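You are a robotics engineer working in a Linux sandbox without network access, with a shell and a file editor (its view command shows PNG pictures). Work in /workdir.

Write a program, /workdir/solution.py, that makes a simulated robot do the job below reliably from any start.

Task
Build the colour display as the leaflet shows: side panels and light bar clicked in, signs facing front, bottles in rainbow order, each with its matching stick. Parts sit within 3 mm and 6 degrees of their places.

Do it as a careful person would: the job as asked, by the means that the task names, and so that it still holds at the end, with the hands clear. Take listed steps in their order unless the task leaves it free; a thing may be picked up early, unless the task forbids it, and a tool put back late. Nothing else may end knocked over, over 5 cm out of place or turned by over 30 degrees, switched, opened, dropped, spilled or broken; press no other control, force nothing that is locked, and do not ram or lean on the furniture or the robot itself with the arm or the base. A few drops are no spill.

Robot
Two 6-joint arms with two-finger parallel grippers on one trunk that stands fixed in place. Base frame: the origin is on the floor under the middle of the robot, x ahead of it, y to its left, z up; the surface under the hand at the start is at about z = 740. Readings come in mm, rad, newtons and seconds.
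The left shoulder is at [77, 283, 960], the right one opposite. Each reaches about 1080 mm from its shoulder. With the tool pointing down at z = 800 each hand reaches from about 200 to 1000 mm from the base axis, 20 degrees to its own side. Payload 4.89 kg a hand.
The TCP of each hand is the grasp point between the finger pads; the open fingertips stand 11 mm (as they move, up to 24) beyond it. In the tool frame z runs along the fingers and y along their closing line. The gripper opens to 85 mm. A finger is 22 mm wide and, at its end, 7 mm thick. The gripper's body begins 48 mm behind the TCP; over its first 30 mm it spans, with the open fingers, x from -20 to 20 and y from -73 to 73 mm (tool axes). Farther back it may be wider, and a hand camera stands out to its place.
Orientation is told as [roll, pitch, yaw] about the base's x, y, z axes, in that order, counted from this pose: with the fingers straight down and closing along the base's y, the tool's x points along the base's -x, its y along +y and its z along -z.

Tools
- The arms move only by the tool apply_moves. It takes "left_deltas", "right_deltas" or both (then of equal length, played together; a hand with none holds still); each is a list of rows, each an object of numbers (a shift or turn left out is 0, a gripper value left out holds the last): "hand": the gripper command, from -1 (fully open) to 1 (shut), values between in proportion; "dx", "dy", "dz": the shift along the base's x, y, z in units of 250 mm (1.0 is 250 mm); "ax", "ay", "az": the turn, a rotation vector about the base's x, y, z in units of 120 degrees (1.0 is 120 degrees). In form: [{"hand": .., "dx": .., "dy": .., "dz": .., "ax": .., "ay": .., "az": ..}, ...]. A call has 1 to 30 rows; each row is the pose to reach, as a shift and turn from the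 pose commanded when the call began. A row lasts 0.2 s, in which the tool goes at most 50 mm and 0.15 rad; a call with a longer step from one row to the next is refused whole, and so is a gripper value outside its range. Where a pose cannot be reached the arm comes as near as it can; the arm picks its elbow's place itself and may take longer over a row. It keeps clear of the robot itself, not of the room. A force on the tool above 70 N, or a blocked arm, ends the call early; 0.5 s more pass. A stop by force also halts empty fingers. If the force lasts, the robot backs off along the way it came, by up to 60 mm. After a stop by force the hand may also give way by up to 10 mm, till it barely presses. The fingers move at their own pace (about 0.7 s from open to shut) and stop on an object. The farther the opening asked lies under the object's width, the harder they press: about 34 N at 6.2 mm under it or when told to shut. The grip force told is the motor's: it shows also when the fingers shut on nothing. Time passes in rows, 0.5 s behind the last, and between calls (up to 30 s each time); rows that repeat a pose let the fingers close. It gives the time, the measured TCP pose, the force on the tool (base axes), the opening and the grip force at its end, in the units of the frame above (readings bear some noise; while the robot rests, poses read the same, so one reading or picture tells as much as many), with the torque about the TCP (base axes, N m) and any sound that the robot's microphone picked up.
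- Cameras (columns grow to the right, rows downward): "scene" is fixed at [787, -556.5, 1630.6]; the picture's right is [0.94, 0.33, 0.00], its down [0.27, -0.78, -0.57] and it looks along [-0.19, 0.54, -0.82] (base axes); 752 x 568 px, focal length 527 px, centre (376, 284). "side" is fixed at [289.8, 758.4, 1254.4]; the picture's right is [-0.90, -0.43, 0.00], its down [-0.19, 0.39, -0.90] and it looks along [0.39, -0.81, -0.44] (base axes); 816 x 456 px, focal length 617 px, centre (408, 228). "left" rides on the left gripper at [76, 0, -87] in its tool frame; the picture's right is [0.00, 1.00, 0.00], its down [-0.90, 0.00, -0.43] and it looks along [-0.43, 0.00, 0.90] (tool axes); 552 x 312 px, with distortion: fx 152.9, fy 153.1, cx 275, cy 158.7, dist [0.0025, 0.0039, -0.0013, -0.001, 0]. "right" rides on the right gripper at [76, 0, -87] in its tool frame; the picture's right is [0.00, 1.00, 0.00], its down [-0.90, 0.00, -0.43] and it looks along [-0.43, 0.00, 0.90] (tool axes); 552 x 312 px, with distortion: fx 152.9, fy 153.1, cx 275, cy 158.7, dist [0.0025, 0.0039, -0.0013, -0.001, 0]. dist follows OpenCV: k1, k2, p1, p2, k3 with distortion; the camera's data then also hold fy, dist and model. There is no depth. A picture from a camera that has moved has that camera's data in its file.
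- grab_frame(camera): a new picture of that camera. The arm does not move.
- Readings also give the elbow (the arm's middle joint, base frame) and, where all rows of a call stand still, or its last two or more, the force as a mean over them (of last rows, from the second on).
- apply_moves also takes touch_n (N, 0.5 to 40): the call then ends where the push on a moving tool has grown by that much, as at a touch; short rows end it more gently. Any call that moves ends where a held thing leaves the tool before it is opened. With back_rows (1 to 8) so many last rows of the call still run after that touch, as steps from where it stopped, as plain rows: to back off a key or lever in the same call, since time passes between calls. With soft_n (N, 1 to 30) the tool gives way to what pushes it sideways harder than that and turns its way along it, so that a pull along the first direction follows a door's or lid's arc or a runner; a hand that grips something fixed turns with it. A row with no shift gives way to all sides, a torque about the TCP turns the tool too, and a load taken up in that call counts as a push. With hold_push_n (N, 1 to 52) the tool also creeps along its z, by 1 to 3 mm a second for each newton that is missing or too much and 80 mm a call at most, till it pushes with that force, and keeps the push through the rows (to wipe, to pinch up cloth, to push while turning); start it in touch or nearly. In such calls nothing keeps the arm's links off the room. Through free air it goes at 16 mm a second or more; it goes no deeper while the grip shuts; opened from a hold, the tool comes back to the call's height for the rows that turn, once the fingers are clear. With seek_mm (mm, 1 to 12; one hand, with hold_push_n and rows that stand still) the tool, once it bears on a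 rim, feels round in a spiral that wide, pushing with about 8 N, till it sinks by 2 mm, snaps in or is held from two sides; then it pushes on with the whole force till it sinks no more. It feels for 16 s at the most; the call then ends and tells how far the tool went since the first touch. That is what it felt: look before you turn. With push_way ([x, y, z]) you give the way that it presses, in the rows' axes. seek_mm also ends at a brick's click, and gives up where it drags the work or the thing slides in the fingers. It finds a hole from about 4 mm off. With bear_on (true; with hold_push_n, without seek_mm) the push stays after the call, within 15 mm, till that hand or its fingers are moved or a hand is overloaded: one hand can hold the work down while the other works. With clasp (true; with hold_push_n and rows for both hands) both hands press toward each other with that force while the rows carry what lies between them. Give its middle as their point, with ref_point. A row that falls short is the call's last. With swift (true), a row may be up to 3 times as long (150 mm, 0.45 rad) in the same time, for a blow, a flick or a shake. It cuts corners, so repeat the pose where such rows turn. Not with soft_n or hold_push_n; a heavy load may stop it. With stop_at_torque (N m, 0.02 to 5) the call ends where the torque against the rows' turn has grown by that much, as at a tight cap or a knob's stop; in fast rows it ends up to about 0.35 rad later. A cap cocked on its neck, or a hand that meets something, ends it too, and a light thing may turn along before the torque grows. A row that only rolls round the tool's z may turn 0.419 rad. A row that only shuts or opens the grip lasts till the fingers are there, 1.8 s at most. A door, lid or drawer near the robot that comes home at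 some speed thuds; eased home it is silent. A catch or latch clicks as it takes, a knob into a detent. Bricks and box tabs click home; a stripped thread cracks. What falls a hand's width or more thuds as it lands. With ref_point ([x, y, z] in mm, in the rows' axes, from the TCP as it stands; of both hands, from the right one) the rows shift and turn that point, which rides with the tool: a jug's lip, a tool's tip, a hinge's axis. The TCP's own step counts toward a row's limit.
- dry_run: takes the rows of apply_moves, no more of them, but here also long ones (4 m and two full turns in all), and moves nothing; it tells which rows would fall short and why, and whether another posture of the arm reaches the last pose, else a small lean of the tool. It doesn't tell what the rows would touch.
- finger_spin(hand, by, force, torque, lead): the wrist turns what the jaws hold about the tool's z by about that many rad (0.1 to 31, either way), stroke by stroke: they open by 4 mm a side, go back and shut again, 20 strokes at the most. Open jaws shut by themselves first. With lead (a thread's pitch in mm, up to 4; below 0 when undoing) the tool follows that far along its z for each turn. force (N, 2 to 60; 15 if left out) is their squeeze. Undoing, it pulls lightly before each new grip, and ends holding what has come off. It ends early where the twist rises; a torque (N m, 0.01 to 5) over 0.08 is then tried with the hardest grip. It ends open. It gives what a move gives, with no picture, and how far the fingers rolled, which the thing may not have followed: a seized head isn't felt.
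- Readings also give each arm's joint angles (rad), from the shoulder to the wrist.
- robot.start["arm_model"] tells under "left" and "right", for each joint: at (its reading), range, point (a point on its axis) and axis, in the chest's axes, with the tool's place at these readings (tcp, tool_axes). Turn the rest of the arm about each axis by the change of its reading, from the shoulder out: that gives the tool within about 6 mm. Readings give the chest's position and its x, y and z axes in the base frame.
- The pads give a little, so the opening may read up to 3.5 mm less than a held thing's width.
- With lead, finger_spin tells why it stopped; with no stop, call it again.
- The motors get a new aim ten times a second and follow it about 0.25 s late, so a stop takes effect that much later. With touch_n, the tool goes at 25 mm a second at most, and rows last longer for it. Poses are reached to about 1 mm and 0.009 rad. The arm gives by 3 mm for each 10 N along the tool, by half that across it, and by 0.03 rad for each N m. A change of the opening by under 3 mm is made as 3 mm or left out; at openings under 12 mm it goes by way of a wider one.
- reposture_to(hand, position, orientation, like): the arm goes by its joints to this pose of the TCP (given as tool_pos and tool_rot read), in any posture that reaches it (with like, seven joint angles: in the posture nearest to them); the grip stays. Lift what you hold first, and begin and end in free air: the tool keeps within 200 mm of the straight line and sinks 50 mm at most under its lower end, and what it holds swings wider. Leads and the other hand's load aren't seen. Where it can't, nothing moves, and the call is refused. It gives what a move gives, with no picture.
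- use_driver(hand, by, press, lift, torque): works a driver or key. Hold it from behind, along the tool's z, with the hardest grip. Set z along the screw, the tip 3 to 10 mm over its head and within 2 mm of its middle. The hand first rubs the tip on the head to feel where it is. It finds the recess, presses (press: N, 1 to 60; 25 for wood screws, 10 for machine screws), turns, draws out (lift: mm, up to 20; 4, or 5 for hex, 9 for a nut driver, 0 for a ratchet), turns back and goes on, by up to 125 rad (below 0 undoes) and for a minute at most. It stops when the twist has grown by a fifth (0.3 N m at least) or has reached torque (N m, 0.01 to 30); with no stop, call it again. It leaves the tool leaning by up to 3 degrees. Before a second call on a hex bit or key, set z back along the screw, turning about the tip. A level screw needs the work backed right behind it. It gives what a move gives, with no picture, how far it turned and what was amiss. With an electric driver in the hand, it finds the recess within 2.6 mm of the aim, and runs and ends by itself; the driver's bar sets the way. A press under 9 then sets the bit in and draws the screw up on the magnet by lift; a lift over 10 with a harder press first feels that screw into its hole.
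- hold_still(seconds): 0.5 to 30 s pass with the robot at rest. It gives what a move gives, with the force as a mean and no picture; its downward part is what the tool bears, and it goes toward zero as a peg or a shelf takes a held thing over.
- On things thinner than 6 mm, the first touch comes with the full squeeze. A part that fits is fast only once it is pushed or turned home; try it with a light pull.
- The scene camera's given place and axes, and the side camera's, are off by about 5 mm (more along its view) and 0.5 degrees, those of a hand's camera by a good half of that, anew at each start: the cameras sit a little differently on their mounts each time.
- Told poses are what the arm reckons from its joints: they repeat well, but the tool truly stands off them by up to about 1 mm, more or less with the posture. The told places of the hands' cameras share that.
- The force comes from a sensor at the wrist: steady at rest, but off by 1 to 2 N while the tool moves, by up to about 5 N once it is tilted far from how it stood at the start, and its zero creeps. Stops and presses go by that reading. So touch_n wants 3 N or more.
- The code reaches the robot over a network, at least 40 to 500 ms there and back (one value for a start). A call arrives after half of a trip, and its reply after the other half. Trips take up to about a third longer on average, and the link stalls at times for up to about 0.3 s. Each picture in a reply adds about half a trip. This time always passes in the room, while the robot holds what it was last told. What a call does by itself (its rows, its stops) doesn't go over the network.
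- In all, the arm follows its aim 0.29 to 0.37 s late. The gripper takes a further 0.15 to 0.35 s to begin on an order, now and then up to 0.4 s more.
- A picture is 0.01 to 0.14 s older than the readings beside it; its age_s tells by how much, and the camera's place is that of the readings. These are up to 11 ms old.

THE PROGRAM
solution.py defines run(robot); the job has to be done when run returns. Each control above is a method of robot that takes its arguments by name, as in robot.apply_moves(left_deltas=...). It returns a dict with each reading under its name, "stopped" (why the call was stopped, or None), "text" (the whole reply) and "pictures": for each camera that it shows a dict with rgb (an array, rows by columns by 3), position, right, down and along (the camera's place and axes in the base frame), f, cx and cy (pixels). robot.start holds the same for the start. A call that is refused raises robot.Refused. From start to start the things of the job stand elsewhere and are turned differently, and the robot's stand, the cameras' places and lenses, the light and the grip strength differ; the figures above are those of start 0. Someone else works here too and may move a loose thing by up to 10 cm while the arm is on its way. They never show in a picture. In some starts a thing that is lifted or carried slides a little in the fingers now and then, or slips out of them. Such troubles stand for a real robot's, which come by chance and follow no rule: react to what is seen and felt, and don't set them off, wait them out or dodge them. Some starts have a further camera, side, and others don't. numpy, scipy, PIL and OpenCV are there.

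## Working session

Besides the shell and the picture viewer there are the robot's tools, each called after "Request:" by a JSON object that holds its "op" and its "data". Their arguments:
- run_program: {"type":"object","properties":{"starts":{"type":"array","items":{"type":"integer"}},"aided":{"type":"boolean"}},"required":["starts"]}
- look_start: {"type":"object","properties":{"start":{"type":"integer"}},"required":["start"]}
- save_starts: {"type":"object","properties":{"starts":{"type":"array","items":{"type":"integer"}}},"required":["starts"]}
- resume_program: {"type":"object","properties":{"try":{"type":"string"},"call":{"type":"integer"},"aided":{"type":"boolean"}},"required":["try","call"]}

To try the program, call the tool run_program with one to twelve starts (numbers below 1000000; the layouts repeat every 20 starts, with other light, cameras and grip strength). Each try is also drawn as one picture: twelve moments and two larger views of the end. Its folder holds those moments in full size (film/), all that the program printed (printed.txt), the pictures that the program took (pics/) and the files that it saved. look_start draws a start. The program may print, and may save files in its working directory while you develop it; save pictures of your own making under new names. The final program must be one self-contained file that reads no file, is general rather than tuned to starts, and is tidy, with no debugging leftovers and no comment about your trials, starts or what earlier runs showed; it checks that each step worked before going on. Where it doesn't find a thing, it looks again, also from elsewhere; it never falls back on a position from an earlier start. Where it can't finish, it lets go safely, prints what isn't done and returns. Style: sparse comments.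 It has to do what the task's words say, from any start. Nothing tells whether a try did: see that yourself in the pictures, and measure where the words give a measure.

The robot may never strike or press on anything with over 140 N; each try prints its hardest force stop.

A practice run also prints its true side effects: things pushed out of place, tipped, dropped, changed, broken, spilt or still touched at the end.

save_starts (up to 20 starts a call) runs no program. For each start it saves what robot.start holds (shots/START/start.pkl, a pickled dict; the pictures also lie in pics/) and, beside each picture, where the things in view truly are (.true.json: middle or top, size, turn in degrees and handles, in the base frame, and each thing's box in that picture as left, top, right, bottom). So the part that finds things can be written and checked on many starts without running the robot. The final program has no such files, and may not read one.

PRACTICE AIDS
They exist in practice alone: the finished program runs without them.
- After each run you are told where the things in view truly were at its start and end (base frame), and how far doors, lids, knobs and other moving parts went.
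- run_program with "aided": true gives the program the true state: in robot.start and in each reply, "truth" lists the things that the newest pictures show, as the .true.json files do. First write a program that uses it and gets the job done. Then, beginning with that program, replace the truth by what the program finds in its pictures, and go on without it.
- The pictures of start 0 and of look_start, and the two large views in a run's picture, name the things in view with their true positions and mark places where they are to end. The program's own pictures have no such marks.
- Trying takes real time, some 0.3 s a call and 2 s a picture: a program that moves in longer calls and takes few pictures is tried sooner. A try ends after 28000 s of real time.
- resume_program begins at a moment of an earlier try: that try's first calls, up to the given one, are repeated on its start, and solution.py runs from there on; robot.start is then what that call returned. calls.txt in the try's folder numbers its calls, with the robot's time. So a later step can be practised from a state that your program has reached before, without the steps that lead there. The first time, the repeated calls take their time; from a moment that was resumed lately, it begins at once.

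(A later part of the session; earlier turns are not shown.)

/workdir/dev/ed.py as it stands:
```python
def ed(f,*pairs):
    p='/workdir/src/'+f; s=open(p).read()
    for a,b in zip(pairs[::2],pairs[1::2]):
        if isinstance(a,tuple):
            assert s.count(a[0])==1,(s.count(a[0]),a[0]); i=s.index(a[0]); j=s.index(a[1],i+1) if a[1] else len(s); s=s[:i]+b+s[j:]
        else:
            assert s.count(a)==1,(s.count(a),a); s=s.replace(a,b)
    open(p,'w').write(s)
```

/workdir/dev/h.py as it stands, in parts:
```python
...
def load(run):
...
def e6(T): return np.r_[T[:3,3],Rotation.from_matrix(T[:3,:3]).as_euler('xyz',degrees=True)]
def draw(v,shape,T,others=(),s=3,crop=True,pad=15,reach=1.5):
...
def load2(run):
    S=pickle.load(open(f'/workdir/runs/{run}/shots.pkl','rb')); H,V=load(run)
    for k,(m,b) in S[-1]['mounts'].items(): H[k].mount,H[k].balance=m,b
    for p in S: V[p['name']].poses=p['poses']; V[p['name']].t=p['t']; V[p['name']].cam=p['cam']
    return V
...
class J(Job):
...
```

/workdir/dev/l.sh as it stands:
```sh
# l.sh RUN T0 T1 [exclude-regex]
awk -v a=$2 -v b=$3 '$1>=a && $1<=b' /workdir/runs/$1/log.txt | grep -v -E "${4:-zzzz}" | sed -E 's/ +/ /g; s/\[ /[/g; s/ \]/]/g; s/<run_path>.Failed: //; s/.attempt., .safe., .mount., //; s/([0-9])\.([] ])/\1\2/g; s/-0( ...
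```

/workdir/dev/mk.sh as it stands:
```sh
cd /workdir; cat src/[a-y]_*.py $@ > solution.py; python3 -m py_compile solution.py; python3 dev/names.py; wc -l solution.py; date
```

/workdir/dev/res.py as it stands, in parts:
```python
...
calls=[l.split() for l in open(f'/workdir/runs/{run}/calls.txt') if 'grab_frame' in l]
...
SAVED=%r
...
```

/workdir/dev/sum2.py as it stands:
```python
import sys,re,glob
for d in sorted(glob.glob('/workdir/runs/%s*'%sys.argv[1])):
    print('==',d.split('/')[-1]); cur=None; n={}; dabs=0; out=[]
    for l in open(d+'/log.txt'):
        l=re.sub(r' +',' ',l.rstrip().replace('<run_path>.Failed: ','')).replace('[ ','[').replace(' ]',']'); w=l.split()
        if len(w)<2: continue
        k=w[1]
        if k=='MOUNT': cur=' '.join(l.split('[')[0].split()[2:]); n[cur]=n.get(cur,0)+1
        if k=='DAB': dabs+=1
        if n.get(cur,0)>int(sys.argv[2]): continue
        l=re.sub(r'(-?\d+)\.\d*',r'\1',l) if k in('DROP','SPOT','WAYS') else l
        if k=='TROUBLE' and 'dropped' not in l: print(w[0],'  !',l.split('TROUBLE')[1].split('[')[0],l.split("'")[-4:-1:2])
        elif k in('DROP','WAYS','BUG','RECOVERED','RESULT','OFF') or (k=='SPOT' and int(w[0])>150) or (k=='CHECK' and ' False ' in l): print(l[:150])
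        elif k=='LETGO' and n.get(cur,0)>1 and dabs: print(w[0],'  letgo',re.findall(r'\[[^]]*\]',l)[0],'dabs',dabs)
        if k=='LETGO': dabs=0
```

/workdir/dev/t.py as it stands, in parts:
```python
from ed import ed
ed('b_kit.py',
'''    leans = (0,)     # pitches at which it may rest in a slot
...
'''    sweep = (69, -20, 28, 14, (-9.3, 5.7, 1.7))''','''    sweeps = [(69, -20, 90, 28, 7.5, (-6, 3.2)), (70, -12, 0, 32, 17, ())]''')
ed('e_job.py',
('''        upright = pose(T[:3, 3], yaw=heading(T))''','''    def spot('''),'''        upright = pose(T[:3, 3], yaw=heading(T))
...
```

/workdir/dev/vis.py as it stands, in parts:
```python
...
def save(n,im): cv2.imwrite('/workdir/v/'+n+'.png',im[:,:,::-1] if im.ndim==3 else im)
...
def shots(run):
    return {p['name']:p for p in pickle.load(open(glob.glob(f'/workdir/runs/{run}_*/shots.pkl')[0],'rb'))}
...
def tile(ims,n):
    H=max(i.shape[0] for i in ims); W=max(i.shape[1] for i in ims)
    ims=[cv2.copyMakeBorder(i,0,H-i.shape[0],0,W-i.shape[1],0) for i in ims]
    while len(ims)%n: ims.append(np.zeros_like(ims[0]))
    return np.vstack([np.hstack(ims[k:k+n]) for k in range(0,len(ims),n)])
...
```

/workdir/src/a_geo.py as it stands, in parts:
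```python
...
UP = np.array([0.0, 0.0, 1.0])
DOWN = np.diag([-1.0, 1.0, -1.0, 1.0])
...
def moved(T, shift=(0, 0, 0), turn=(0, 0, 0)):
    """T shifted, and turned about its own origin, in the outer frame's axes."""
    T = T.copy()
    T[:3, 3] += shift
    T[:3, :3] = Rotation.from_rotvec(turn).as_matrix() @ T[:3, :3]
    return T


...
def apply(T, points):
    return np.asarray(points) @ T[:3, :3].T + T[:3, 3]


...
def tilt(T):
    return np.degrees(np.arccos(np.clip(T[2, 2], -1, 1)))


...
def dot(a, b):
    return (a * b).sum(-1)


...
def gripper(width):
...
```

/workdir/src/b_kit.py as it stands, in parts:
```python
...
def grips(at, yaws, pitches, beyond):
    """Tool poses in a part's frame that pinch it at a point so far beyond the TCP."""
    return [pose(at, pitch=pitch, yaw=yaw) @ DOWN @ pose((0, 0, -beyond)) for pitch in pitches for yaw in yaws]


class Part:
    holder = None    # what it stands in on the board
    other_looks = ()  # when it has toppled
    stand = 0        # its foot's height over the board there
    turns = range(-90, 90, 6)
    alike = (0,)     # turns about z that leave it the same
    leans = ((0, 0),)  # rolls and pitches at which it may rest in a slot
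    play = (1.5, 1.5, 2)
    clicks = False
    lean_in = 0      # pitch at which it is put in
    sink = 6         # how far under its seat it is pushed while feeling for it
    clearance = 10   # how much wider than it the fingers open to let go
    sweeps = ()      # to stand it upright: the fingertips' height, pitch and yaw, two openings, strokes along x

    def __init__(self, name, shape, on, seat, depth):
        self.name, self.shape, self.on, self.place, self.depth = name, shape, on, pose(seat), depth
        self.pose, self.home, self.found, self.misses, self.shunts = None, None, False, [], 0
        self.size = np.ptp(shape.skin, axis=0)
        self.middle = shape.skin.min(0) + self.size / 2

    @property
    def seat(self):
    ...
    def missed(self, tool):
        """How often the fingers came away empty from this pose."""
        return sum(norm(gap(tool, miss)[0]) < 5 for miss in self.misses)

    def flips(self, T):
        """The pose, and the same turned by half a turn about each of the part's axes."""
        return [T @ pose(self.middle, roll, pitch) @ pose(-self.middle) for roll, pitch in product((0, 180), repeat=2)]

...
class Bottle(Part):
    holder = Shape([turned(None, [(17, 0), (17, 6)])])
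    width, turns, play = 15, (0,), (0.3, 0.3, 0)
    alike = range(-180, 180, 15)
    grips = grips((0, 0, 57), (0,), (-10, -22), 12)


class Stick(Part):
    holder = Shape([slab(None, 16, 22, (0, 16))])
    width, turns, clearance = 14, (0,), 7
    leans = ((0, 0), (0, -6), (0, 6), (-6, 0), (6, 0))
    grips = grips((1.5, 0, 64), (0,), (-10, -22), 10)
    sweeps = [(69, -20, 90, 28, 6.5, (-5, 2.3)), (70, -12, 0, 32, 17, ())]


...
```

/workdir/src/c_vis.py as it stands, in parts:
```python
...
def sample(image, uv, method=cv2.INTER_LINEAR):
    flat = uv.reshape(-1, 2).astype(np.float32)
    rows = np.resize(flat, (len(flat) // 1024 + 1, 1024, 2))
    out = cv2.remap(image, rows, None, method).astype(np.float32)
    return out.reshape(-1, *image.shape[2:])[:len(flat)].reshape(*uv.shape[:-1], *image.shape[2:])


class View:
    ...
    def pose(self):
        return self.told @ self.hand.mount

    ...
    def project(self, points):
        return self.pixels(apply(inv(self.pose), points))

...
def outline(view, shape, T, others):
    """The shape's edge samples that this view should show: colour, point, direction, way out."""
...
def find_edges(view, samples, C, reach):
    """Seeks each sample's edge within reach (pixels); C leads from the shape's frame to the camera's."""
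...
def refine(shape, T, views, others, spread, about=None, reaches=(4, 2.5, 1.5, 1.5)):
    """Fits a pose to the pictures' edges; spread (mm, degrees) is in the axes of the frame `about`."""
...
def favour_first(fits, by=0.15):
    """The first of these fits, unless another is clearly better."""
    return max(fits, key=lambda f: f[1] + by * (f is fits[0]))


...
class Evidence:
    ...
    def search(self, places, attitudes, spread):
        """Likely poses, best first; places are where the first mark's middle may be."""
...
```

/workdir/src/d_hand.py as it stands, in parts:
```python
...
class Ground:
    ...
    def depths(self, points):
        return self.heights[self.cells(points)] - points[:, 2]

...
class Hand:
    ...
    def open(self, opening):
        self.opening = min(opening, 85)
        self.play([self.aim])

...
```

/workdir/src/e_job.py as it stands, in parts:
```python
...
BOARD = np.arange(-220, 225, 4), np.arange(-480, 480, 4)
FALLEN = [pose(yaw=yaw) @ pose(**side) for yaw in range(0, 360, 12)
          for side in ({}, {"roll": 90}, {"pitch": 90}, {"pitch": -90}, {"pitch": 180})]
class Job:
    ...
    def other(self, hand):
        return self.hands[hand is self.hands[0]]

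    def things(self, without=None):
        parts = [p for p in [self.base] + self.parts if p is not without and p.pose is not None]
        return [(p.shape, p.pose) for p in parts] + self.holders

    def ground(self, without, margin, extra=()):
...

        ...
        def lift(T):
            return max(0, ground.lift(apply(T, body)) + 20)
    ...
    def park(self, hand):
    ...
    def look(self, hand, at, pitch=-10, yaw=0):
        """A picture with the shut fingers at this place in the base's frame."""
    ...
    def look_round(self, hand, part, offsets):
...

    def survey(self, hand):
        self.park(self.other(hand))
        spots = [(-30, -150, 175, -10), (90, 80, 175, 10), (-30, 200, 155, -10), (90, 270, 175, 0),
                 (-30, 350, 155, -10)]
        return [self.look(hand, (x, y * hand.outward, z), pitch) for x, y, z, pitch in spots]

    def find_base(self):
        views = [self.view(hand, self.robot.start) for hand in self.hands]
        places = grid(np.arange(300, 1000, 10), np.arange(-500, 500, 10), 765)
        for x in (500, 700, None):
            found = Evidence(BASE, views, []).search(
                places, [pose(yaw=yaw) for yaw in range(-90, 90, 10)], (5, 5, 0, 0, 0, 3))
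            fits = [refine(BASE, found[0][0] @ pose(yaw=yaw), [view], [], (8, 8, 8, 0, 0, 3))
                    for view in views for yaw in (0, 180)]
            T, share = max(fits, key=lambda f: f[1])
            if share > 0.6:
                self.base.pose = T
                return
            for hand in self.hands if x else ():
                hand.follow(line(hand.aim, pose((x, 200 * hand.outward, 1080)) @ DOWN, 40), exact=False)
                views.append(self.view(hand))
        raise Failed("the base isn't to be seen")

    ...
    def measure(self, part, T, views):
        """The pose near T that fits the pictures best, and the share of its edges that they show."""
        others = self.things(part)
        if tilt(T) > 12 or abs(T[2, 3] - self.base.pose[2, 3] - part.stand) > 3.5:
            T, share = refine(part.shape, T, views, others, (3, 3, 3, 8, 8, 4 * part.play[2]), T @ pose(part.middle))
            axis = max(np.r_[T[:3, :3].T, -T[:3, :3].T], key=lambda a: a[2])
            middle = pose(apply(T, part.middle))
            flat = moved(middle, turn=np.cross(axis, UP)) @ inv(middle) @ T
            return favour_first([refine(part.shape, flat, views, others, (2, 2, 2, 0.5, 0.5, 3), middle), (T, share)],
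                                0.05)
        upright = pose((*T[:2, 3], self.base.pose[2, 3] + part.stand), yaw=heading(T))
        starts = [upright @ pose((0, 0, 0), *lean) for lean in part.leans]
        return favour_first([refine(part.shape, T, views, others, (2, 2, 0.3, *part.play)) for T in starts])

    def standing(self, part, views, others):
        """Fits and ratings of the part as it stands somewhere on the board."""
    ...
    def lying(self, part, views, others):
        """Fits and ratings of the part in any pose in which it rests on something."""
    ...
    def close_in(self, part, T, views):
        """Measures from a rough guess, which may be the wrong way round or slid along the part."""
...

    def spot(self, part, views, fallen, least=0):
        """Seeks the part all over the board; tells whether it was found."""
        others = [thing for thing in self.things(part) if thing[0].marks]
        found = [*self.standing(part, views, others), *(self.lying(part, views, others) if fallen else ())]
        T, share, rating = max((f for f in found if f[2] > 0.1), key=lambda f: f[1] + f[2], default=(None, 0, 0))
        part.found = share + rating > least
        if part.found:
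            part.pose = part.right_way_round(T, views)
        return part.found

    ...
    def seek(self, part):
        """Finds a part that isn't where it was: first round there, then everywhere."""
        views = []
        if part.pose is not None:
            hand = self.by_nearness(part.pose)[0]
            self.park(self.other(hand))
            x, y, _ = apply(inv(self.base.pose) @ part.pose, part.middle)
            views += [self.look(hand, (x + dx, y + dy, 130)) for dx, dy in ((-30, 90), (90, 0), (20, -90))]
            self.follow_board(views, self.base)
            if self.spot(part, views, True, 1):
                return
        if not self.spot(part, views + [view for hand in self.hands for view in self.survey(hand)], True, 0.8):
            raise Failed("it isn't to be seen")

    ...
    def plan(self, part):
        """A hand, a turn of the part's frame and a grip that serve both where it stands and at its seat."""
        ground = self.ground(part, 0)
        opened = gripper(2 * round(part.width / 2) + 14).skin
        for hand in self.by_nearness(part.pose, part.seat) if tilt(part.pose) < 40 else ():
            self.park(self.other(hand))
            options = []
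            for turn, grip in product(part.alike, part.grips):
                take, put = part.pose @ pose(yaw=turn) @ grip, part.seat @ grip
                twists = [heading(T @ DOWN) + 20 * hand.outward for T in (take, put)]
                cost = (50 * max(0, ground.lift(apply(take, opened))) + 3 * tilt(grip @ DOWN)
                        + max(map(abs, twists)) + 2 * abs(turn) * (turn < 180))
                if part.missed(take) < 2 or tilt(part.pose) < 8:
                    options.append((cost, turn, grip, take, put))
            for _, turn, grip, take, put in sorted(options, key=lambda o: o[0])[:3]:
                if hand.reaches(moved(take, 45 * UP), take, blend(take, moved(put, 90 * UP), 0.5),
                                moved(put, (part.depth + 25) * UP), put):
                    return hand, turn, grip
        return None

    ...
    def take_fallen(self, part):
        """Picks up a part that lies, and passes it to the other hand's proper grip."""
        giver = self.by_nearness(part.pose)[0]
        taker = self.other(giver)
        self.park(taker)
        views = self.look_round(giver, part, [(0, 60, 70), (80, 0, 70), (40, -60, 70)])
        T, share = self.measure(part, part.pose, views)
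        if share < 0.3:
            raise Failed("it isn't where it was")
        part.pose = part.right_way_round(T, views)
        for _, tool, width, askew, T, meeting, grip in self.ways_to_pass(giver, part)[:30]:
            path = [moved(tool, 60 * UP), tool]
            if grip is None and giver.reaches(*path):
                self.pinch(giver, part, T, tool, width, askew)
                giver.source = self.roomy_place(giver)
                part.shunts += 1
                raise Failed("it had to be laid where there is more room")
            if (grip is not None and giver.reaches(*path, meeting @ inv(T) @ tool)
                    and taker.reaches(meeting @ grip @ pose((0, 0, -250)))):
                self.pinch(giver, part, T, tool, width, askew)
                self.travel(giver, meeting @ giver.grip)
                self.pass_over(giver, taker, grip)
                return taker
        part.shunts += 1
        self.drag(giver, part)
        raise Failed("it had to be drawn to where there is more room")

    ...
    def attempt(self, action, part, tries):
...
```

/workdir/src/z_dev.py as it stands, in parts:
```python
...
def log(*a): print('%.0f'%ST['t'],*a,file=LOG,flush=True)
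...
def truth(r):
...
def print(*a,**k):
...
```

View /workdir/v/a.png

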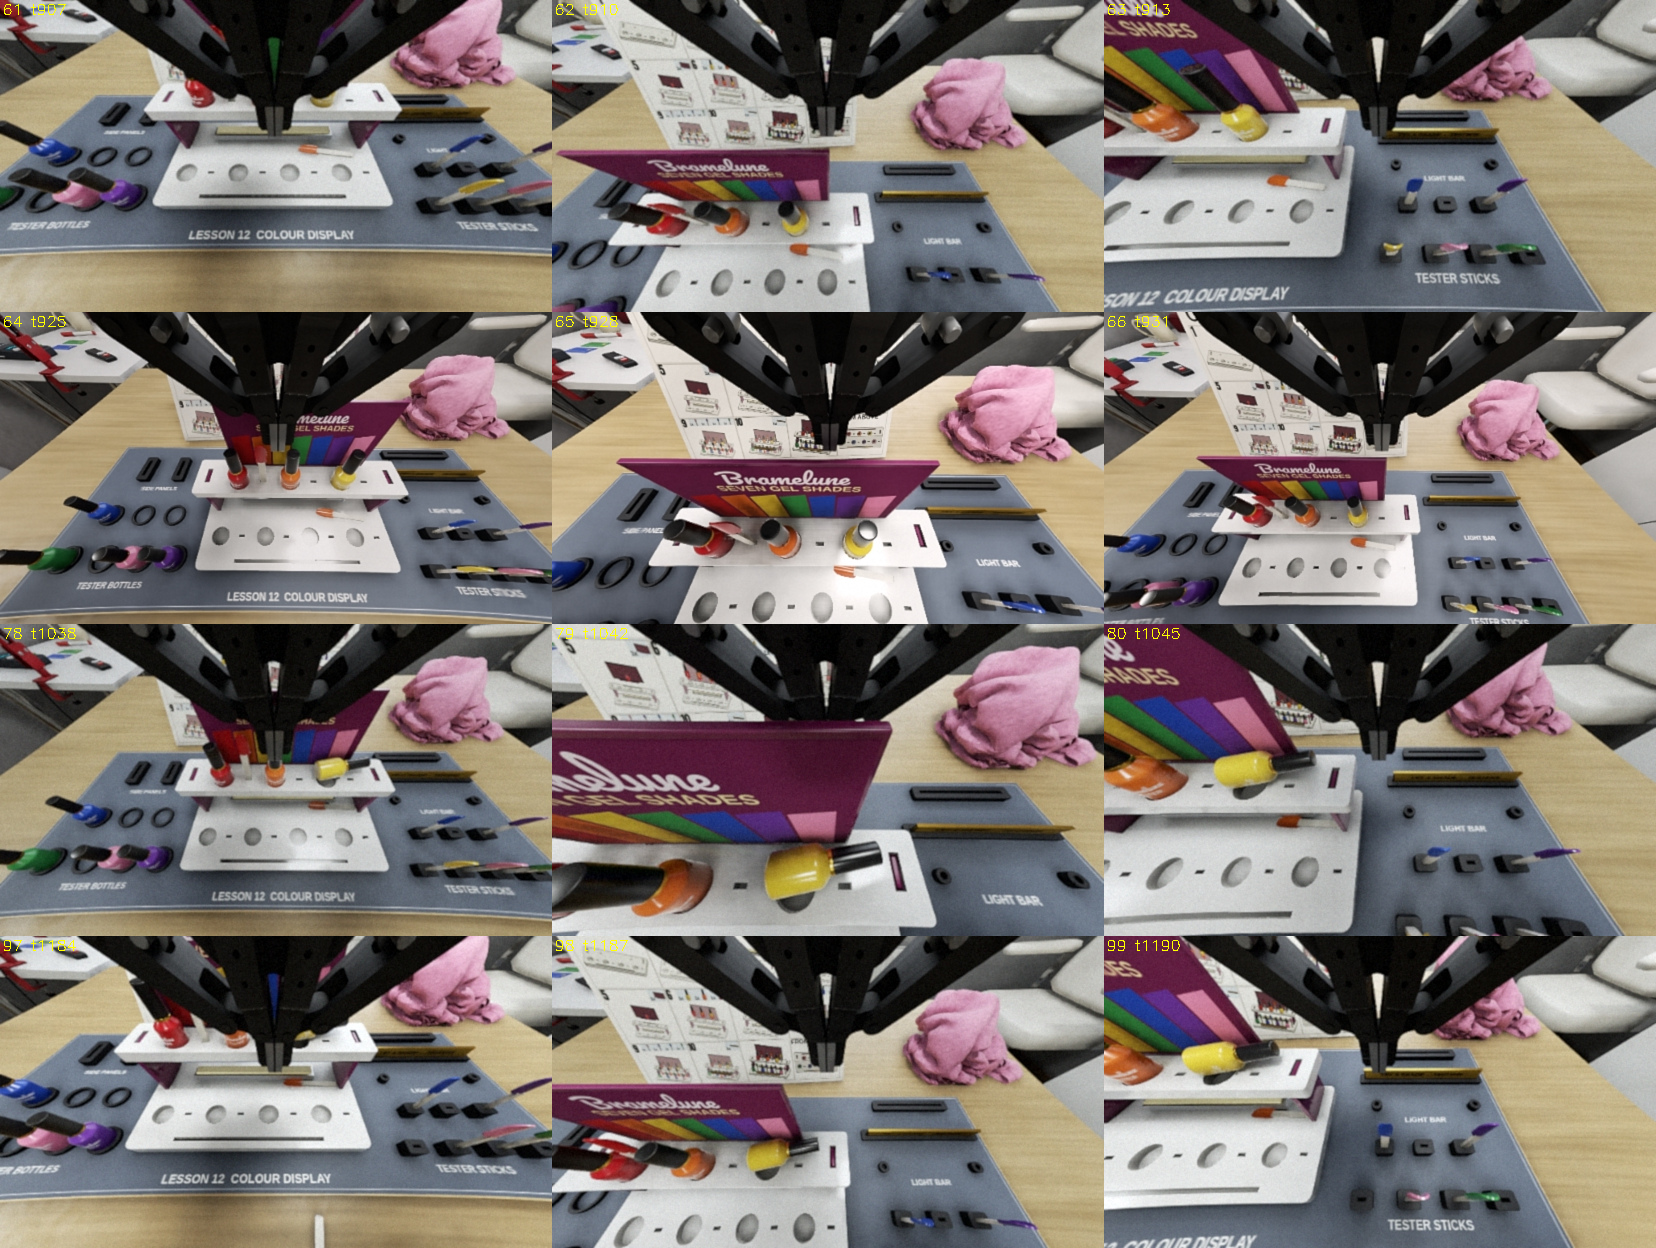

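```bash
cd /workdir; cat dev/spots.py; cat > /tmp/e.py <<'E'
import sys; sys.path.insert(0,'/workdir/dev')
from ed import ed
ed('b_kit.py',
'''    turns = range(-90, 90, 6)
    alike''','''    bulk = 0         # how far over its middle its coloured piece sits
    turns = range(-90, 90, 6)
    alike''',
'''        self.middle = shape.skin.min(0) + self.size / 2
''','''        self.middle = shape.skin.min(0) + self.size / 2
        self.pivot = self.middle + self.bulk * UP
''',
'T @ pose(self.middle, roll, pitch) @ pose(-self.middle)','T @ pose(self.pivot, roll, pitch) @ pose(-self.pivot)',
'width, turns, play = 15, (0,), (0.3, 0.3, 0)','width, bulk, turns, play = 15, -17, (0,), (0.3, 0.3, 0)',
'width, turns, clearance = 14, (0,), 7','width, bulk, turns, clearance = 14, 26, (0,), 7')
ed('e_job.py',
'T @ pose(part.middle))\n            axis','T @ pose(part.pivot))\n            axis',
('            middle = pose(apply(T, part.middle))','        upright = pose('),
'''            pivot = pose(apply(T, part.pivot))
            flat = moved(pivot, turn=np.cross(axis, UP)) @ inv(pivot) @ T
            return favour_first([refine(part.shape, flat, views, others, (2, 2, 2, 0.5, 0.5, 3), pivot), (T, share)],
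                                0.05)
''',
'''    def spot(self''','''    def buried(self, part, T):
        """The share of the part that this pose puts inside other things or under the table."""
        points = apply(T, part.shape.skin[::5])
        inside = points[:, 2] < self.base.pose[2, 3] - 12
        for shape, S in self.things(part):
            for solid in shape.solids:
                inside |= (apply(inv(S), points) @ solid.planes[:, :3].T + solid.planes[:, 3]).max(1) < -1.5
        return inside.mean()

    def spot(self''',
'''        T, share, rating = max((f for f in found if f[2] > 0.1), key=lambda f: f[1] + f[2], default=(None, 0, 0))
''','''        found = [f for f in found if f[2] > 0.1 and self.buried(part, f[0]) < 0.42]
        T, share, rating = max(found, key=lambda f: f[1] + f[2], default=(None, 0, 0))
''',
('    def survey(self, hand):','    def find_base'),
'''    def survey(self, hand, spots=OVER_BOARD):
        self.park(self.other(hand))
        return [self.look(hand, (x, y * hand.outward, z), pitch) for x, y, z, pitch in spots]

''',
'''FALLEN = [''','''OVER_BOARD = [(-30, -150, 175, -10), (90, 80, 175, 10), (-30, 200, 155, -10), (90, 270, 175, 0), (-30, 350, 155, -10)]
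BEFORE_BOARD = [(-110, 330, 130, 10), (-130, 190, 110, 0), (-110, 60, 130, 10)]
FALLEN = [''',
'''        if not self.spot(part, views + [view for hand in self.hands for view in self.survey(hand)], True, 0.8):
''','''        views += [view for hand in self.hands for view in self.survey(hand, OVER_BOARD + BEFORE_BOARD)]
        if not self.spot(part, views, True, 0.8):
''',
('                cost = (50 * max(0, ground.lift(','            for _, turn, grip, take'),
'''                tight = max(0, ground.lift(apply(take, opened)))
                cost = 50 * tight + 3 * tilt(grip @ DOWN) + max(map(abs, twists)) + 2 * abs(turn) * (turn < 180)
                if tight < 8 and (part.missed(take) < 2 or tilt(part.pose) < 8):
                    options.append((cost, turn, grip, take, put))
''')
E
python3 /tmp/e.py; cd dev; cat > t2.py <<'E'
from h import *
import re
for run in ('023_start35','023_start5','023_start30','023_start36'):
    V=load2(run); out=[]
    for l in open('../runs/%s/log.txt'%run):
        if 'MOUNT' in l:
            t=int(l.split()[0]); n=' '.join(l.split('[')[0].split()[2:]); i=min(k for k,v in V.items() if v.t>t); j=J(V,i); p=PARTS[n]
            g=j.ground(p,0); opened=gripper(2*round(p.width/2)+14).skin
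            out.append('%s %.0f/%.2f'%(n[:3]+n.split()[-1][:2],min(g.lift(apply(p.pose@pose(yaw=t)@G,opened)) for t,G in product(p.alike,p.grips)),j.buried(p,p.pose)))
    print(run,*out)
print([(n,round(j.buried(p,p.seat),2)) for n,p in PARTS.items() if p.on])
E
python3 t2.py
```

```text
"""re-runs every seek's spot of a run offline"""
import sys,re; sys.path.insert(0,'dev')
exec(open('dev/h.py').read())
run=sys.argv[1]; V=load2(run); first=load2(sys.argv[2])[22].poses if len(sys.argv)>2 and sys.argv[2]!='-' else V[22].poses
want=[int(a) for a in sys.argv[3:]]
def mk(i):
    j=J.__new__(J); j.base=PARTS['base']; j.parts=[p for p in PARTS.values() if p is not j.base]
    for n,T in V[i].poses.items(): PARTS[n].pose=T
    j.holders=[(p.holder,first[p.name]) for p in j.parts if p.holder and first[p.name] is not None]; return j
for l in open(f'runs/{run}/log.txt'):
    w=l.split()
    if len(w)>1 and w[1]=='SEEK': t0=int(w[0]); name=' '.join(w[2:])
    if len(w)>1 and w[1]=='SPOT' and int(w[0])>160 and (not want or int(w[0]) in want):
        ids=[k for k,v in V.items() if t0<v.t<int(w[0])+.6]; j=mk(ids[0]); p=PARTS[name]; vs=[V[k] for k in ids]; t=time.time()
        o=[x for x in j.things(p) if x[0].marks]; f=sorted([*j.standing(p,vs,o),*j.lying(p,vs,o)],key=lambda f:-f[1]-f[2])
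        print(w[0],name,ids[0],len(ids),'%.0fs'%(time.time()-t),*['%s %d %.2f+%.2f'%(apply(inv(j.base.pose)@T,p.middle).round(),tilt(T),a,b) for T,a,b in f[:3]],sep=' | ')
023_start35 rigpa -38/0.08 lefpa -38/0.08 ligba 3/0.02 shesh -4/0.00 heasi -80/0.06 redbo -38/0.07 orabo -38/0.07 yelbo -38/0.07 redst -19/0.13 orast -19/0.13 yelst -20/0.13 grebo -38/0.07 blubo -38/0.07 purbo -38/0.07 pinbo -38/0.07 grest -19/0.13 blust -48/0.13 purst -48/0.13 pinst -48/0.13 frosi -12/0.29
023_start5 rigpa -38/0.08 lefpa -38/0.08 ligba 2/0.02 shesh -5/0.00 heasi -80/0.06 redbo -38/0.07 orabo -38/0.07 yelbo -38/0.07 redst -20/0.13 orast -19/0.13 yelst -20/0.13 grebo -38/0.07 blubo -38/0.07 purbo -38/0.07 pinbo -38/0.07 grest -19/0.13 blust -48/0.13 purst -48/0.13 pinst -48/0.13 frosi -12/0.29Traceback (most recent call last):
  File "/workdir/dev/t2.py", line 9, in <module>
    out.append('%s %.0f/%.2f'%(n[:3]+n.split()[-1][:2],min(g.lift(apply(p.pose@pose(yaw=t)@G,opened)) for t,G in product(p.alike,p.grips)),j.buried(p,p.pose)))
                                                       ~~~^^^^^^^^^^^^^^^^^^^^^^^^^^^^^^^^^^^^^^^^^^^^^^^^^^^^^^^^^^^^^^^^^^^^^^^^^^^^^^^^
  File "/workdir/dev/t2.py", line 9, in <genexpr>
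    out.append('%s %.0f/%.2f'%(n[:3]+n.split()[-1][:2],min(g.lift(apply(p.pose@pose(yaw=t)@G,opened)) for t,G in product(p.alike,p.grips)),j.buried(p,p.pose)))
                                                                        ~~~~~~^~~~~~~~~~~~
ValueError: matmul: Input operand 0 does not have enough dimensions (has 0, gufunc core with signature (n?,k),(k,m?)->(n?,m?) requires 1)
```

```bash
cd /workdir; cat > /tmp/e.py <<'E'
import sys; sys.path.insert(0,'/workdir/dev')
from ed import ed
ed('e_job.py','''        opened = gripper(2 * round(part.width / 2) + 14).skin
''','''        opened, roomy = (gripper(2 * round(part.width / 2) + more).skin for more in (8, 14))
''',
('                tight = max(0, ground.lift(apply(take, opened)))','                    options.append((cost, turn'),
'''                cost = (50 * max(0, ground.lift(apply(take, roomy))) + 3 * tilt(grip @ DOWN)
                        + max(map(abs, twists)) + 2 * abs(turn) * (turn < 180))
                if ground.lift(apply(take, opened)) < 8 and (part.missed(take) < 2 or tilt(part.pose) < 8):
''')
ed('../dev/spots.py',"f=sorted([*j.standing(p,vs,o),*j.lying(p,vs,o)],","f=sorted([f for f in [*j.standing(p,vs,o),*j.lying(p,vs,o)] if f[2]>.1 and j.buried(p,f[0])<.42],",
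"'%.0fs'%(time.time()-t),","'%.0fs'%(time.time()-t),(np.array(vs[-1].truth.get(name.replace(' ',' tester '),dict(centre=[0,0,0]))['centre'])-j.base.pose[:3,3]).round(),")
E
python3 /tmp/e.py; cd dev; cat > t2.py <<'E'
from h import *
V=load2('023_start35'); j=J(V,35); p=PARTS['light bar']; p.pose=V[22].poses['light bar']; g=j.ground(p,0)
for w in (18,26,32):
    P=apply(p.pose@p.grips[0],gripper(w).skin); d=g.depths(P); print(w,d.max(),apply(inv(j.base.pose),P[d.argmax()]))
E
python3 t2.py; cd ..; python3 dev/spots.py 029_start35 023_start35 418 514 608 727 821 913 963 1002 1045 1100
```

```text
18 -2.797686061753211 [ -15.29 -265.73   81.87]
26 1.3016747384388054 [ -14.49 -265.71   77.78]
32 4.084808450484957 [ -14.56 -265.71   74.99]
418 | red stick | 2 | 3 | 4s | [-129. -195.   -0.] | [-127. -197.    1.] 82 0.89+0.78 | [-129. -194.    6.] 81 0.63+0.56 | [ 130. -320.   39.] 1 0.26+0.25
514 | red stick | 13 | 3 | 3s | [-137. -284.   -3.] | [-136. -285.   -2.] 98 0.84+0.70 | [-146. -268.   18.] 158 0.49+0.49 | [-143. -271.   13.] 162 0.44+0.46
608 | red stick | 24 | 3 | 3s | [-116. -161.    1.] | [-115. -161.    1.] 104 0.94+0.84 | [-114. -163.   -7.] 103 0.58+0.65 | [-147. -128.   39.] 2 0.14+0.48
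727 | orange stick | 39 | 3 | 3s | [-104.   -4.    2.] | [-103.   -4.    3.] 90 0.87+0.81 | [-103.   -5.   13.] 101 0.83+0.79 | [-103.   -2.   16.] 48 0.73+0.77
821 | orange stick | 50 | 3 | 3s | [ -38. -140.   16.] | [ -37. -140.   17.] 90 0.84+0.55 | [ -37. -140.   17.] 90 0.82+0.55 | [ -37. -140.   17.] 90 0.82+0.55
913 | orange stick | 61 | 3 | 5s | [  7. -76.  18.] | [  7. -77.  19.] 90 0.82+0.44 | [  5. -61.  39.] 2 0.24+0.45 | [  5. -61.  40.] 0 0.29+0.25
963 | orange stick | 67 | 3 | 2s | [ 24. -81.  18.] | [ 36. -81.  11.] 152 0.39+0.41 | [ 35. -76.  16.] 166 0.29+0.42 | [ 36. -80.  12.] 152 0.36+0.23
1002 | orange stick | 72 | 3 | 3s | [ 25. -82.  18.] | [ 26. -82.  17.] 90 0.82+0.50 | [ 25. -69.   7.] 26 0.58+0.51 | [ 26. -64.  41.] 179 0.35+0.48
1045 | orange stick | 78 | 3 | 3s | [ 22. -83.  18.] | [ 27. -32.  16.] 89 0.71+0.38 | [ 29. -71.   5.] 23 0.58+0.27 | [  9. -90.  39.] 0 0.14+0.25
1100 | yellow stick | 86 | 3 | 4s | [  -0. -168.   12.] | [   2. -169.   13.] 74 0.84+0.65 | [ 46. -53. 107.] 70 0.45+0.52 | [ 76. -65.  86.] 94 0.39+0.54
```

```bash
cd /workdir; cat dev/res.py; grep -n -E " (89[3-9]|90[0-9])\.[0-9] s" runs/029_start35/calls.txt
```

```text
"""usage: res.py RUN TIME BODYFILE -> builds solution.py that restores the job at the first picture at/after TIME and runs body(job)"""
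import sys,pickle,base64,subprocess,re
run,t,body=sys.argv[1],float(sys.argv[2]),sys.argv[3]
S=pickle.load(open(f'/workdir/runs/{run}/shots.pkl','rb'))
i=[k for k,p in enumerate(S) if p['t']>=t][0]; p=S[i]
calls=[l.split() for l in open(f'/workdir/runs/{run}/calls.txt') if 'grab_frame' in l]
print('shot',i,'t',p['t'],'call',calls[i-2])
st=dict(poses={k:None if T is None else T.tolist() for k,T in p['poses'].items()},first={k:None if T is None else T.tolist() for k,T in S[22]['poses'].items()},mounts={k:(m.tolist(),b.tolist()) for k,(m,b) in p['mounts'].items()},truth=p['truth'])
open('/tmp/z_res.py','w').write('''
SAVED=%r
def build(s):
    ST['job']=s; ST['truth']={t['name']:t for t in SAVED['truth']}
    for q in [s.base]+s.parts: q.pose=None if SAVED['poses'][q.name] is None else np.array(SAVED['poses'][q.name]); q.found=True
    for q in s.parts:
        q.home=np.array(SAVED['first'][q.name])
        if isinstance(q.holder,Shape): s.holders.append((q.holder,np.array(SAVED['first'][q.name])))
        if q.pose is not None and q.in_seat(): s.done.add(q)
    for h in s.hands:
        h.mount,h.balance=map(np.array,SAVED['mounts'][h.side]); h.opening=h.width; h.settle()
    body(s,{q.name:q for q in s.parts})
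Job.build=build
_hi=Hand.__init__
def hi(s,robot,side):
    robot.start.setdefault('arm_model',{'left':{'point':[[77,283,960]]},'right':{'point':[[77,-283,960]]}})
    if side+'_tool_pos' not in robot.start: robot.start.update(robot.hold_still(seconds=0.5))
    _hi(s,robot,side)
Hand.__init__=hi
'''%st+open(body).read())
subprocess.run(['bash','dev/mk.sh','src/z_dev.py','/tmp/z_res.py'])
451:451 895.1 s apply_moves
452:452 896.5 s apply_moves
453:453 897.4 s reposture_to
454:454 902.3 s apply_moves
455:455 907.0 s apply_moves
456:456 907.0 s grab_frame
```

```bash
cd /workdir; cat > /tmp/e.py <<'E'
import sys; sys.path.insert(0,'/workdir/dev')
from ed import ed
ed('../dev/res.py',"'call',calls[i-2])","'call',min(calls,key=lambda c:abs(float(c[1])-p['t'])))\nimport os; F=pickle.load(open('/workdir/runs/%s/shots.pkl'%os.environ.get('FIRST',run),'rb'))",
"for k,T in S[22]['poses']","for k,T in F[22]['poses']","q.found=True","q.found=q.pose is not None and norm(q.pose[:3,3]-np.array(SAVED['first'][q.name])[:3,3])<5")
ed('e_job.py',
'''        views = self.look_round(giver, part, [(0, 60, 70), (80, 0, 70), (40, -60, 70)])
        T, share = self.measure(part, part.pose, views)
        if share < 0.3:
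''','''        views = self.look_round(giver, part, [(70, 0, 70), (10, 60, 70), (-70, 30, 45), (-40, -60, 60)])
        T, share = favour_first([self.measure(part, part.pose, views), self.close_in(part, part.pose, views)], 0.08)
        if share < 0.3:
''')
E
python3 /tmp/e.py; cat dev/z_drop.py > /tmp/b.py; cat >> /tmp/b.py <<F
CHANCE=dict(); SEED=1
def body(s,P):
    for n in ['orange stick']:
        if s.attempt(s.mount,P[n],30): s.done.add(P[n])
        log('RESULT',n,P[n] in s.done)
F
FIRST=023_start35 python3 dev/res.py 029_start35 900 /tmp/b.py
```

```text
1663 solution.py
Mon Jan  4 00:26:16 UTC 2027
shot 61 t 907.0 call ['456', '907.0', 's', 'grab_frame']
```

Request:
{"op": "resume_program", "data": {"try": "029_start35", "call": 456, "aided": true}}

```text
start 35: the program ran to its end; ended at 1165 s after 129 calls; force stops 0; side effects: none; picture: runs/030_start35/film.png
truly, at the start (base frame, mm): upper display shelf middle [779.0, 0.0, 756.0], turned -90.0 degrees; header sign middle [795.0, -278.0, 809.0], turned -90.0 degrees; red tester bottle middle [657.0, 210.0, 784.0], turned -115.0 degrees; orange tester bottle middle [592.0, 290.0, 784.0], turned -78.0 degrees; yellow tester bottle middle [657.0, 265.0, 784.0], turned -91.0 degrees; red tester stick middle [580.0, -333.0, 788.0], turned -90.0 degrees; orange tester stick middle [630.0, -264.0, 788.0], turned -90.0 degrees; yellow tester stick middle [580.0, -195.0, 788.0], turned -90.0 degrees; green tester bottle middle [592.0, 345.0, 784.0], turned -104.0 degrees; blue tester bottle middle [657.0, 320.0, 784.0], turned -67.0 degrees; purple tester bottle middle [592.0, 185.0, 784.0], turned -80.0 degrees; pink tester bottle middle [592.0, 235.0, 784.0], turned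 -93.0 degrees; green tester stick middle [580.0, -287.0, 788.0], turned -90.0 degrees; blue tester stick middle [630.0, -218.0, 788.0], turned -90.0 degrees; purple tester stick middle [630.0, -310.0, 788.0], turned -90.0 degrees; pink tester stick middle [580.0, -241.0, 788.0], turned -90.0 degrees
truly, at the end (base frame, mm): upper display shelf middle [687.0, 0.0, 830.0], turned -90.0 degrees; header sign middle [707.0, -1.0, 885.0], turned -90.0 degrees; red tester bottle middle [679.0, 81.0, 863.0], turned -116.0 degrees; orange tester bottle middle [679.0, 12.0, 863.0], turned -78.0 degrees; yellow tester bottle middle [679.0, -59.0, 863.0], turned -91.0 degrees; red tester stick middle [617.0, -176.0, 759.0], turned -8.0 degrees; orange tester stick middle [508.0, -21.0, 742.0], turned -16.0 degrees; yellow tester stick middle [580.0, -195.0, 788.0], turned -90.0 degrees; green tester bottle middle [592.0, 345.0, 784.0], turned -104.0 degrees; blue tester bottle middle [657.0, 320.0, 784.0], turned -67.0 degrees; purple tester bottle middle [592.0, 185.0, 784.0], turned -80.0 degrees; pink tester bottle middle [592.0, 235.0, 784.0], turned -93.0 degrees; green tester stick middle [581.0, -287.0, 788.0], turned -90.0 degrees; blue tester stick middle [631.0, -218.0, 788.0], turned -90.0 degrees; purple tester stick middle [631.0, -310.0, 788.0], turned -90.0 degrees; pink tester stick middle [581.0, -241.0, 788.0], turned -90.0 degrees
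orange stick: the fingers didn't get it
Not done: orange stick, yellow stick, green bottle, blue bottle, purple bottle, pink bottle, green stick, blue stick, purple stick, pink stick, front sign
```

```bash
cd /workdir; python3 dev/sum2.py 030 99 | cut -c1-150 | head -90; grep MOVED runs/030*/log.txt | head -20
```

```text
== 030_start35
916 SPOT orange stick False [-7 -93 93 -0 0 0] ERR [133 -73 140] tilt 90/0
983 SPOT orange stick True [-128 16 -7 169 -88 -95] ERR [0 -1 0] tilt 90/91
1021 WAYS left [-127 16 -7 154 -89 -81] 454 71 w8 a0 [514 -3 765 0 0 73] [538 26 826 0 50 90] [538 -26 853 -0 -50 90]
1036   !  the fingers didn't get it  ['pinch', 'close_on']
1048 SPOT orange stick True [-127 16 -5 127 89 22] ERR [0 -0 -0] tilt 90/90
1063 WAYS left [-127 16 -6 -22 89 -129] 422 68 w8 a0 [516 4 764 0 -0 74] [537 30 827 0 40 90] [537 -30 850 -0 40 -90]
1078   !  the fingers didn't get it  ['pinch', 'close_on']
1090 SPOT orange stick True [-127 16 -6 143 89 37] ERR [0 -0 -0] tilt 90/90
1105 WAYS left [-127 16 -6 -79 89 174] 419 75 w8 a0 [518 10 764 0 0 74] [537 32 825 0 40 90] [537 -32 852 -0 40 -90]
1121   !  the fingers didn't get it  ['pinch', 'close_on']
1133 SPOT orange stick True [-127 16 -6 144 89 38] ERR [0 -0 -0] tilt 90/90
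1148 WAYS left [-127 16 -6 -117 89 136] 398 93 w8 a0 [519 16 764 0 0 74] [537 35 823 0 40 90] [537 -35 854 0 40 -90]
1163   !  the fingers didn't get it  ['pinch', 'close_on']
1165 RESULT orange stick False
907   MOVED red tester stick [ -63. -223. -109.] -8.0 76
907   MOVED orange tester stick [-146.   55.  -25.] -16.0 90
```

```bash
cd /workdir; bash dev/l.sh 030_start35 1000 1170 "fit |search"; cd dev; cat > t1.py <<'E'
from h import *
V=load2('030_start35')
ims=[]; p=PARTS['orange stick']
for k,v in V.items():
    if 1049<v.t<1064:
        T=V[k+4].poses['orange stick']
        ims.append(cv2.resize(draw(v,p.shape,T,s=8),(600,500)))
        print(e6(T),T[:3,0],v.truth['orange tester stick'])
save('a',tile(ims,2))
E
python3 t1.py
```

```text
1021 WAYS left [-127.9 16.5 -7.3 154.9 -89.7 -81.5] 454 71 w8 a0.0 [514 -3 765 0 0 73] [538 26 826 0 50 90] [538 -26 853 0 -50 90]
1032 STOP left [-0.1 -0.7 1] [-0.41 -0.37 6.18]
1036 TROUBLE the fingers didn't get it ['mount', 'take', 'take_fallen', 'pinch', 'close_on']
1038 MOUNT orange stick [-127.9 16.5 -7.3 154.9 -89.7 -81.5]
1038 SEEK orange stick
1048 SPOT orange stick True [-127.6 16.4 -5.7 127.9 89.9 22] ERR [0.3 -0.6 -0.1] tilt 90/90.1
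1063 WAYS left [-127 16.2 -6.6 -22.6 89.7 -129.1] 422 68 w8 a0.0 [516 4 764 0 0 74] [537 30 827 0 40 90] [537 -30 850 0 40 -90]
1074 STOP left [0.2 -0.4 0.8] [0.25 -0.13 13.48]
1078 TROUBLE the fingers didn't get it ['mount', 'take', 'take_fallen', 'pinch', 'close_on']
1080 MOUNT orange stick [-127 16.2 -6.6 -22.6 89.7 -129.1]
1080 SEEK orange stick
1090 SPOT orange stick True [-127.6 16.4 -6.4 143.1 89.9 37.3] ERR [0.5 -0.6 -0.9] tilt 90/90.1
1105 WAYS left [-127.5 16.4 -6.2 -79.2 89.9 174.6] 419 75 w8 a0.0 [518 10 764 0 0 74] [537 32 825 0 40 90] [537 -32 852 0 40 -90]
1117 STOP left [1 -0.9 1.4] [0.13 0.01 13.29]
1121 TROUBLE the fingers didn't get it ['mount', 'take', 'take_fallen', 'pinch', 'close_on']
1123 MOUNT orange stick [-127.5 16.4 -6.2 -79.2 89.9 174.6]
1123 SEEK orange stick
1133 SPOT orange stick True [-127.6 16.5 -6 144.1 89.9 38.3] ERR [0.6 -0.6 -0.5] tilt 90/90.1
1148 WAYS left [-127.7 16.5 -6.1 -117.2 89.9 136.5] 398 93 w8 a0.0 [519 16 764 0 0 74] [537 35 823 0 40 90] [537 -35 854 0 40 -90]
1159 STOP left [1 -0.4 1] [-0.1 -0.01 13.24]
1163 TROUBLE the fingers didn't get it ['mount', 'take', 'take_fallen', 'pinch', 'close_on']
1165 RESULT orange stick False
1165 END {'red stick': 76, 'orange stick': 90}
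1165 CPU 54.499755806
[ 519.66   16.17  742.28  -22.64   89.74 -129.12] [-0. -0. -1.] {'name': 'orange tester stick', 'centre': [508.0, -21.0, 742.0], 'size': [14.0, 5.0, 79.0], 'yaw': -16.0, 'tilt': 90, 'foot_top_z': [740.0, 744.0]}
[ 519.66   16.17  742.28  -22.64   89.74 -129.12] [-0. -0. -1.] {'name': 'orange tester stick', 'centre': [508.0, -21.0, 742.0], 'size': [14.0, 5.0, 79.0], 'yaw': -16.0, 'tilt': 90, 'foot_top_z': [740.0, 744.0]}
[ 519.66   16.17  742.28  -22.64   89.74 -129.12] [-0. -0. -1.] {'name': 'orange tester stick', 'centre': [508.0, -21.0, 742.0], 'size': [14.0, 5.0, 79.0], 'yaw': -16.0, 'tilt': 90, 'foot_top_z': [740.0, 744.0]}
[519.33  16.36 742.34 143.12  89.87  37.24] [ 0.  0. -1.] {'name': 'orange tester stick', 'centre': [508.0, -21.0, 742.0], 'size': [14.0, 5.0, 79.0], 'yaw': -16.0, 'tilt': 90, 'foot_top_z': [740.0, 744.0]}
```

View /workdir/v/a.png

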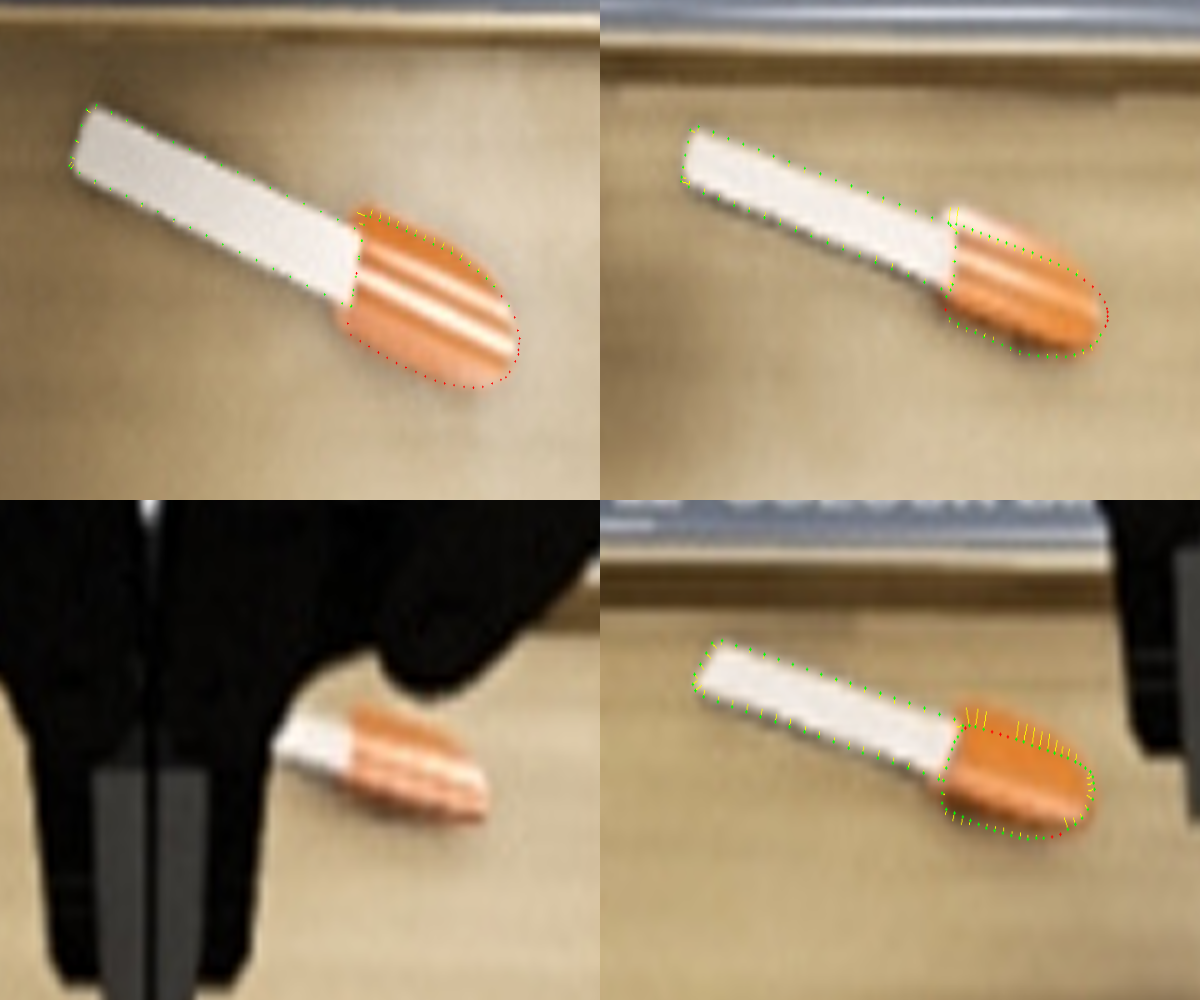

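```bash
cd /workdir/dev; cat > t3.py <<'E'
from h import *
import re
for run in sys.argv[1:]:
  V=load2(run); first=load2('023_start35')[22].poses
  for l in open('../runs/%s/log.txt'%run):
    m=re.search(r'fit measure \w+ \[([\d, ]+)\]',l)
    if m: grp=eval(m[1]+',')
    if 'MOUNT' in l: name=' '.join(l.split('[')[0].split()[2:])
    if re.search('WAYS (right|left)',l) and grp[-1]+1 in V:
        j=J.__new__(J); j.base=PARTS['base']; j.parts=[p for p in PARTS.values() if p is not j.base]
        for n,T in V[grp[-1]].poses.items(): PARTS[n].pose=T
        j.holders=[(p.holder,first[p.name]) for p in j.parts if p.holder]
        p=PARTS[name]; views=[V[i] for i in grp]; tr=views[-1].truth[name.replace(' ',' tester ')]; y=-apply(pose(yaw=tr['yaw']),(1,0,0))
        T=j.measure(p,p.pose,views)[0]; out=[]
        for F in (T,T@pose((2.4,0,0),yaw=180)):
            F,sh=j.measure(p,j.measure(p,F,views)[0],views)
            e=[(v,find_edges(v,[s for s in outline(v,p.shape,F,j.things(p))],inv(v.pose)@F,2.5)) for v in views]
            miss=np.concatenate([dot(v.project(apply(F,x[:,:3]))-x[:,3:5],x[:,5:7]) for v,x in e]); w=np.concatenate([x[:,7] for v,x in e])
            out.append((F[:3,1]@y>0,'%.2f soft %.2f n%d'%(sh,(w/(1+((miss-np.median(miss))/.3)**2)).mean(),len(w))))
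        print(run,l.split()[0],name,'first is',out[0][0],*sorted(out)[::-1])
E
python3 t3.py 029_start35 030_start35; cat > t1.py <<'E'
from h import *
ims=[]
for run in ('023_start35','023_start5'):
  V=load2(run); B=V[22].poses['base']
  for i in (9,19):
    v=V[i]; P=np.stack(np.meshgrid(np.arange(220,-160,-1.),np.arange(440,-440,-1.),[0],indexing='ij'),-1)[:,:,0]
    im=sample(v.rgb,v.project(apply(B,P))).clip(0,255).astype(np.uint8).copy()
    cv2.rectangle(im,(440-385,220-175),(440+385,220+115),(255,0,0),1); ims.append(im)
save('a',tile(ims,2))
E
python3 t1.py
```

```text
029_start35 430 red stick first is True (np.True_, '0.81 soft 0.52 n279') (np.False_, '0.73 soft 0.48 n293')
029_start35 525 red stick first is True (np.True_, '0.90 soft 0.55 n279') (np.False_, '0.77 soft 0.45 n287')
029_start35 620 red stick first is True (np.True_, '0.88 soft 0.65 n293') (np.False_, '0.70 soft 0.37 n282')
029_start35 739 orange stick first is True (np.True_, '0.75 soft 0.47 n279') (np.False_, '0.62 soft 0.32 n282')
029_start35 832 orange stick first is False (np.True_, '0.81 soft 0.54 n267') (np.False_, '0.76 soft 0.48 n282')
029_start35 931 orange stick first is False (np.True_, '0.55 soft 0.49 n28') (np.False_, '0.81 soft 0.86 n18')
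029_start35 1014 orange stick first is True (np.True_, '0.62 soft 0.93 n7') (np.False_, '0.66 soft 0.98 n7')
029_start35 1063 orange stick first is False (np.True_, '0.17 soft nan n0') (np.False_, '0.00 soft nan n0')
029_start35 1111 yellow stick first is True (np.True_, '0.73 soft 0.48 n271') (np.False_, '0.68 soft 0.47 n280')
030_start35 1021 orange stick first is True (np.True_, '0.72 soft 0.47 n280') (np.False_, '0.68 soft 0.41 n281')
030_start35 1063 orange stick first is False (np.True_, '0.75 soft 0.50 n280') (np.False_, '0.68 soft 0.45 n281')
030_start35 1105 orange stick first is False (np.True_, '0.74 soft 0.46 n280') (np.False_, '0.69 soft 0.42 n281')
numpy/_core/fromnumeric.py:3860: RuntimeWarning: Mean of empty slice.
  return _methods._mean(a, axis=axis, dtype=dtype,
numpy/_core/_methods.py:144: RuntimeWarning: invalid value encountered in scalar divide
  ret = ret.dtype.type(ret / rcount)
/workdir/dev/t3.py:19: RuntimeWarning: Mean of empty slice.
  out.append((F[:3,1]@y>0,'%.2f soft %.2f n%d'%(sh,(w/(1+((miss-np.median(miss))/.3)**2)).mean(),len(w))))
```

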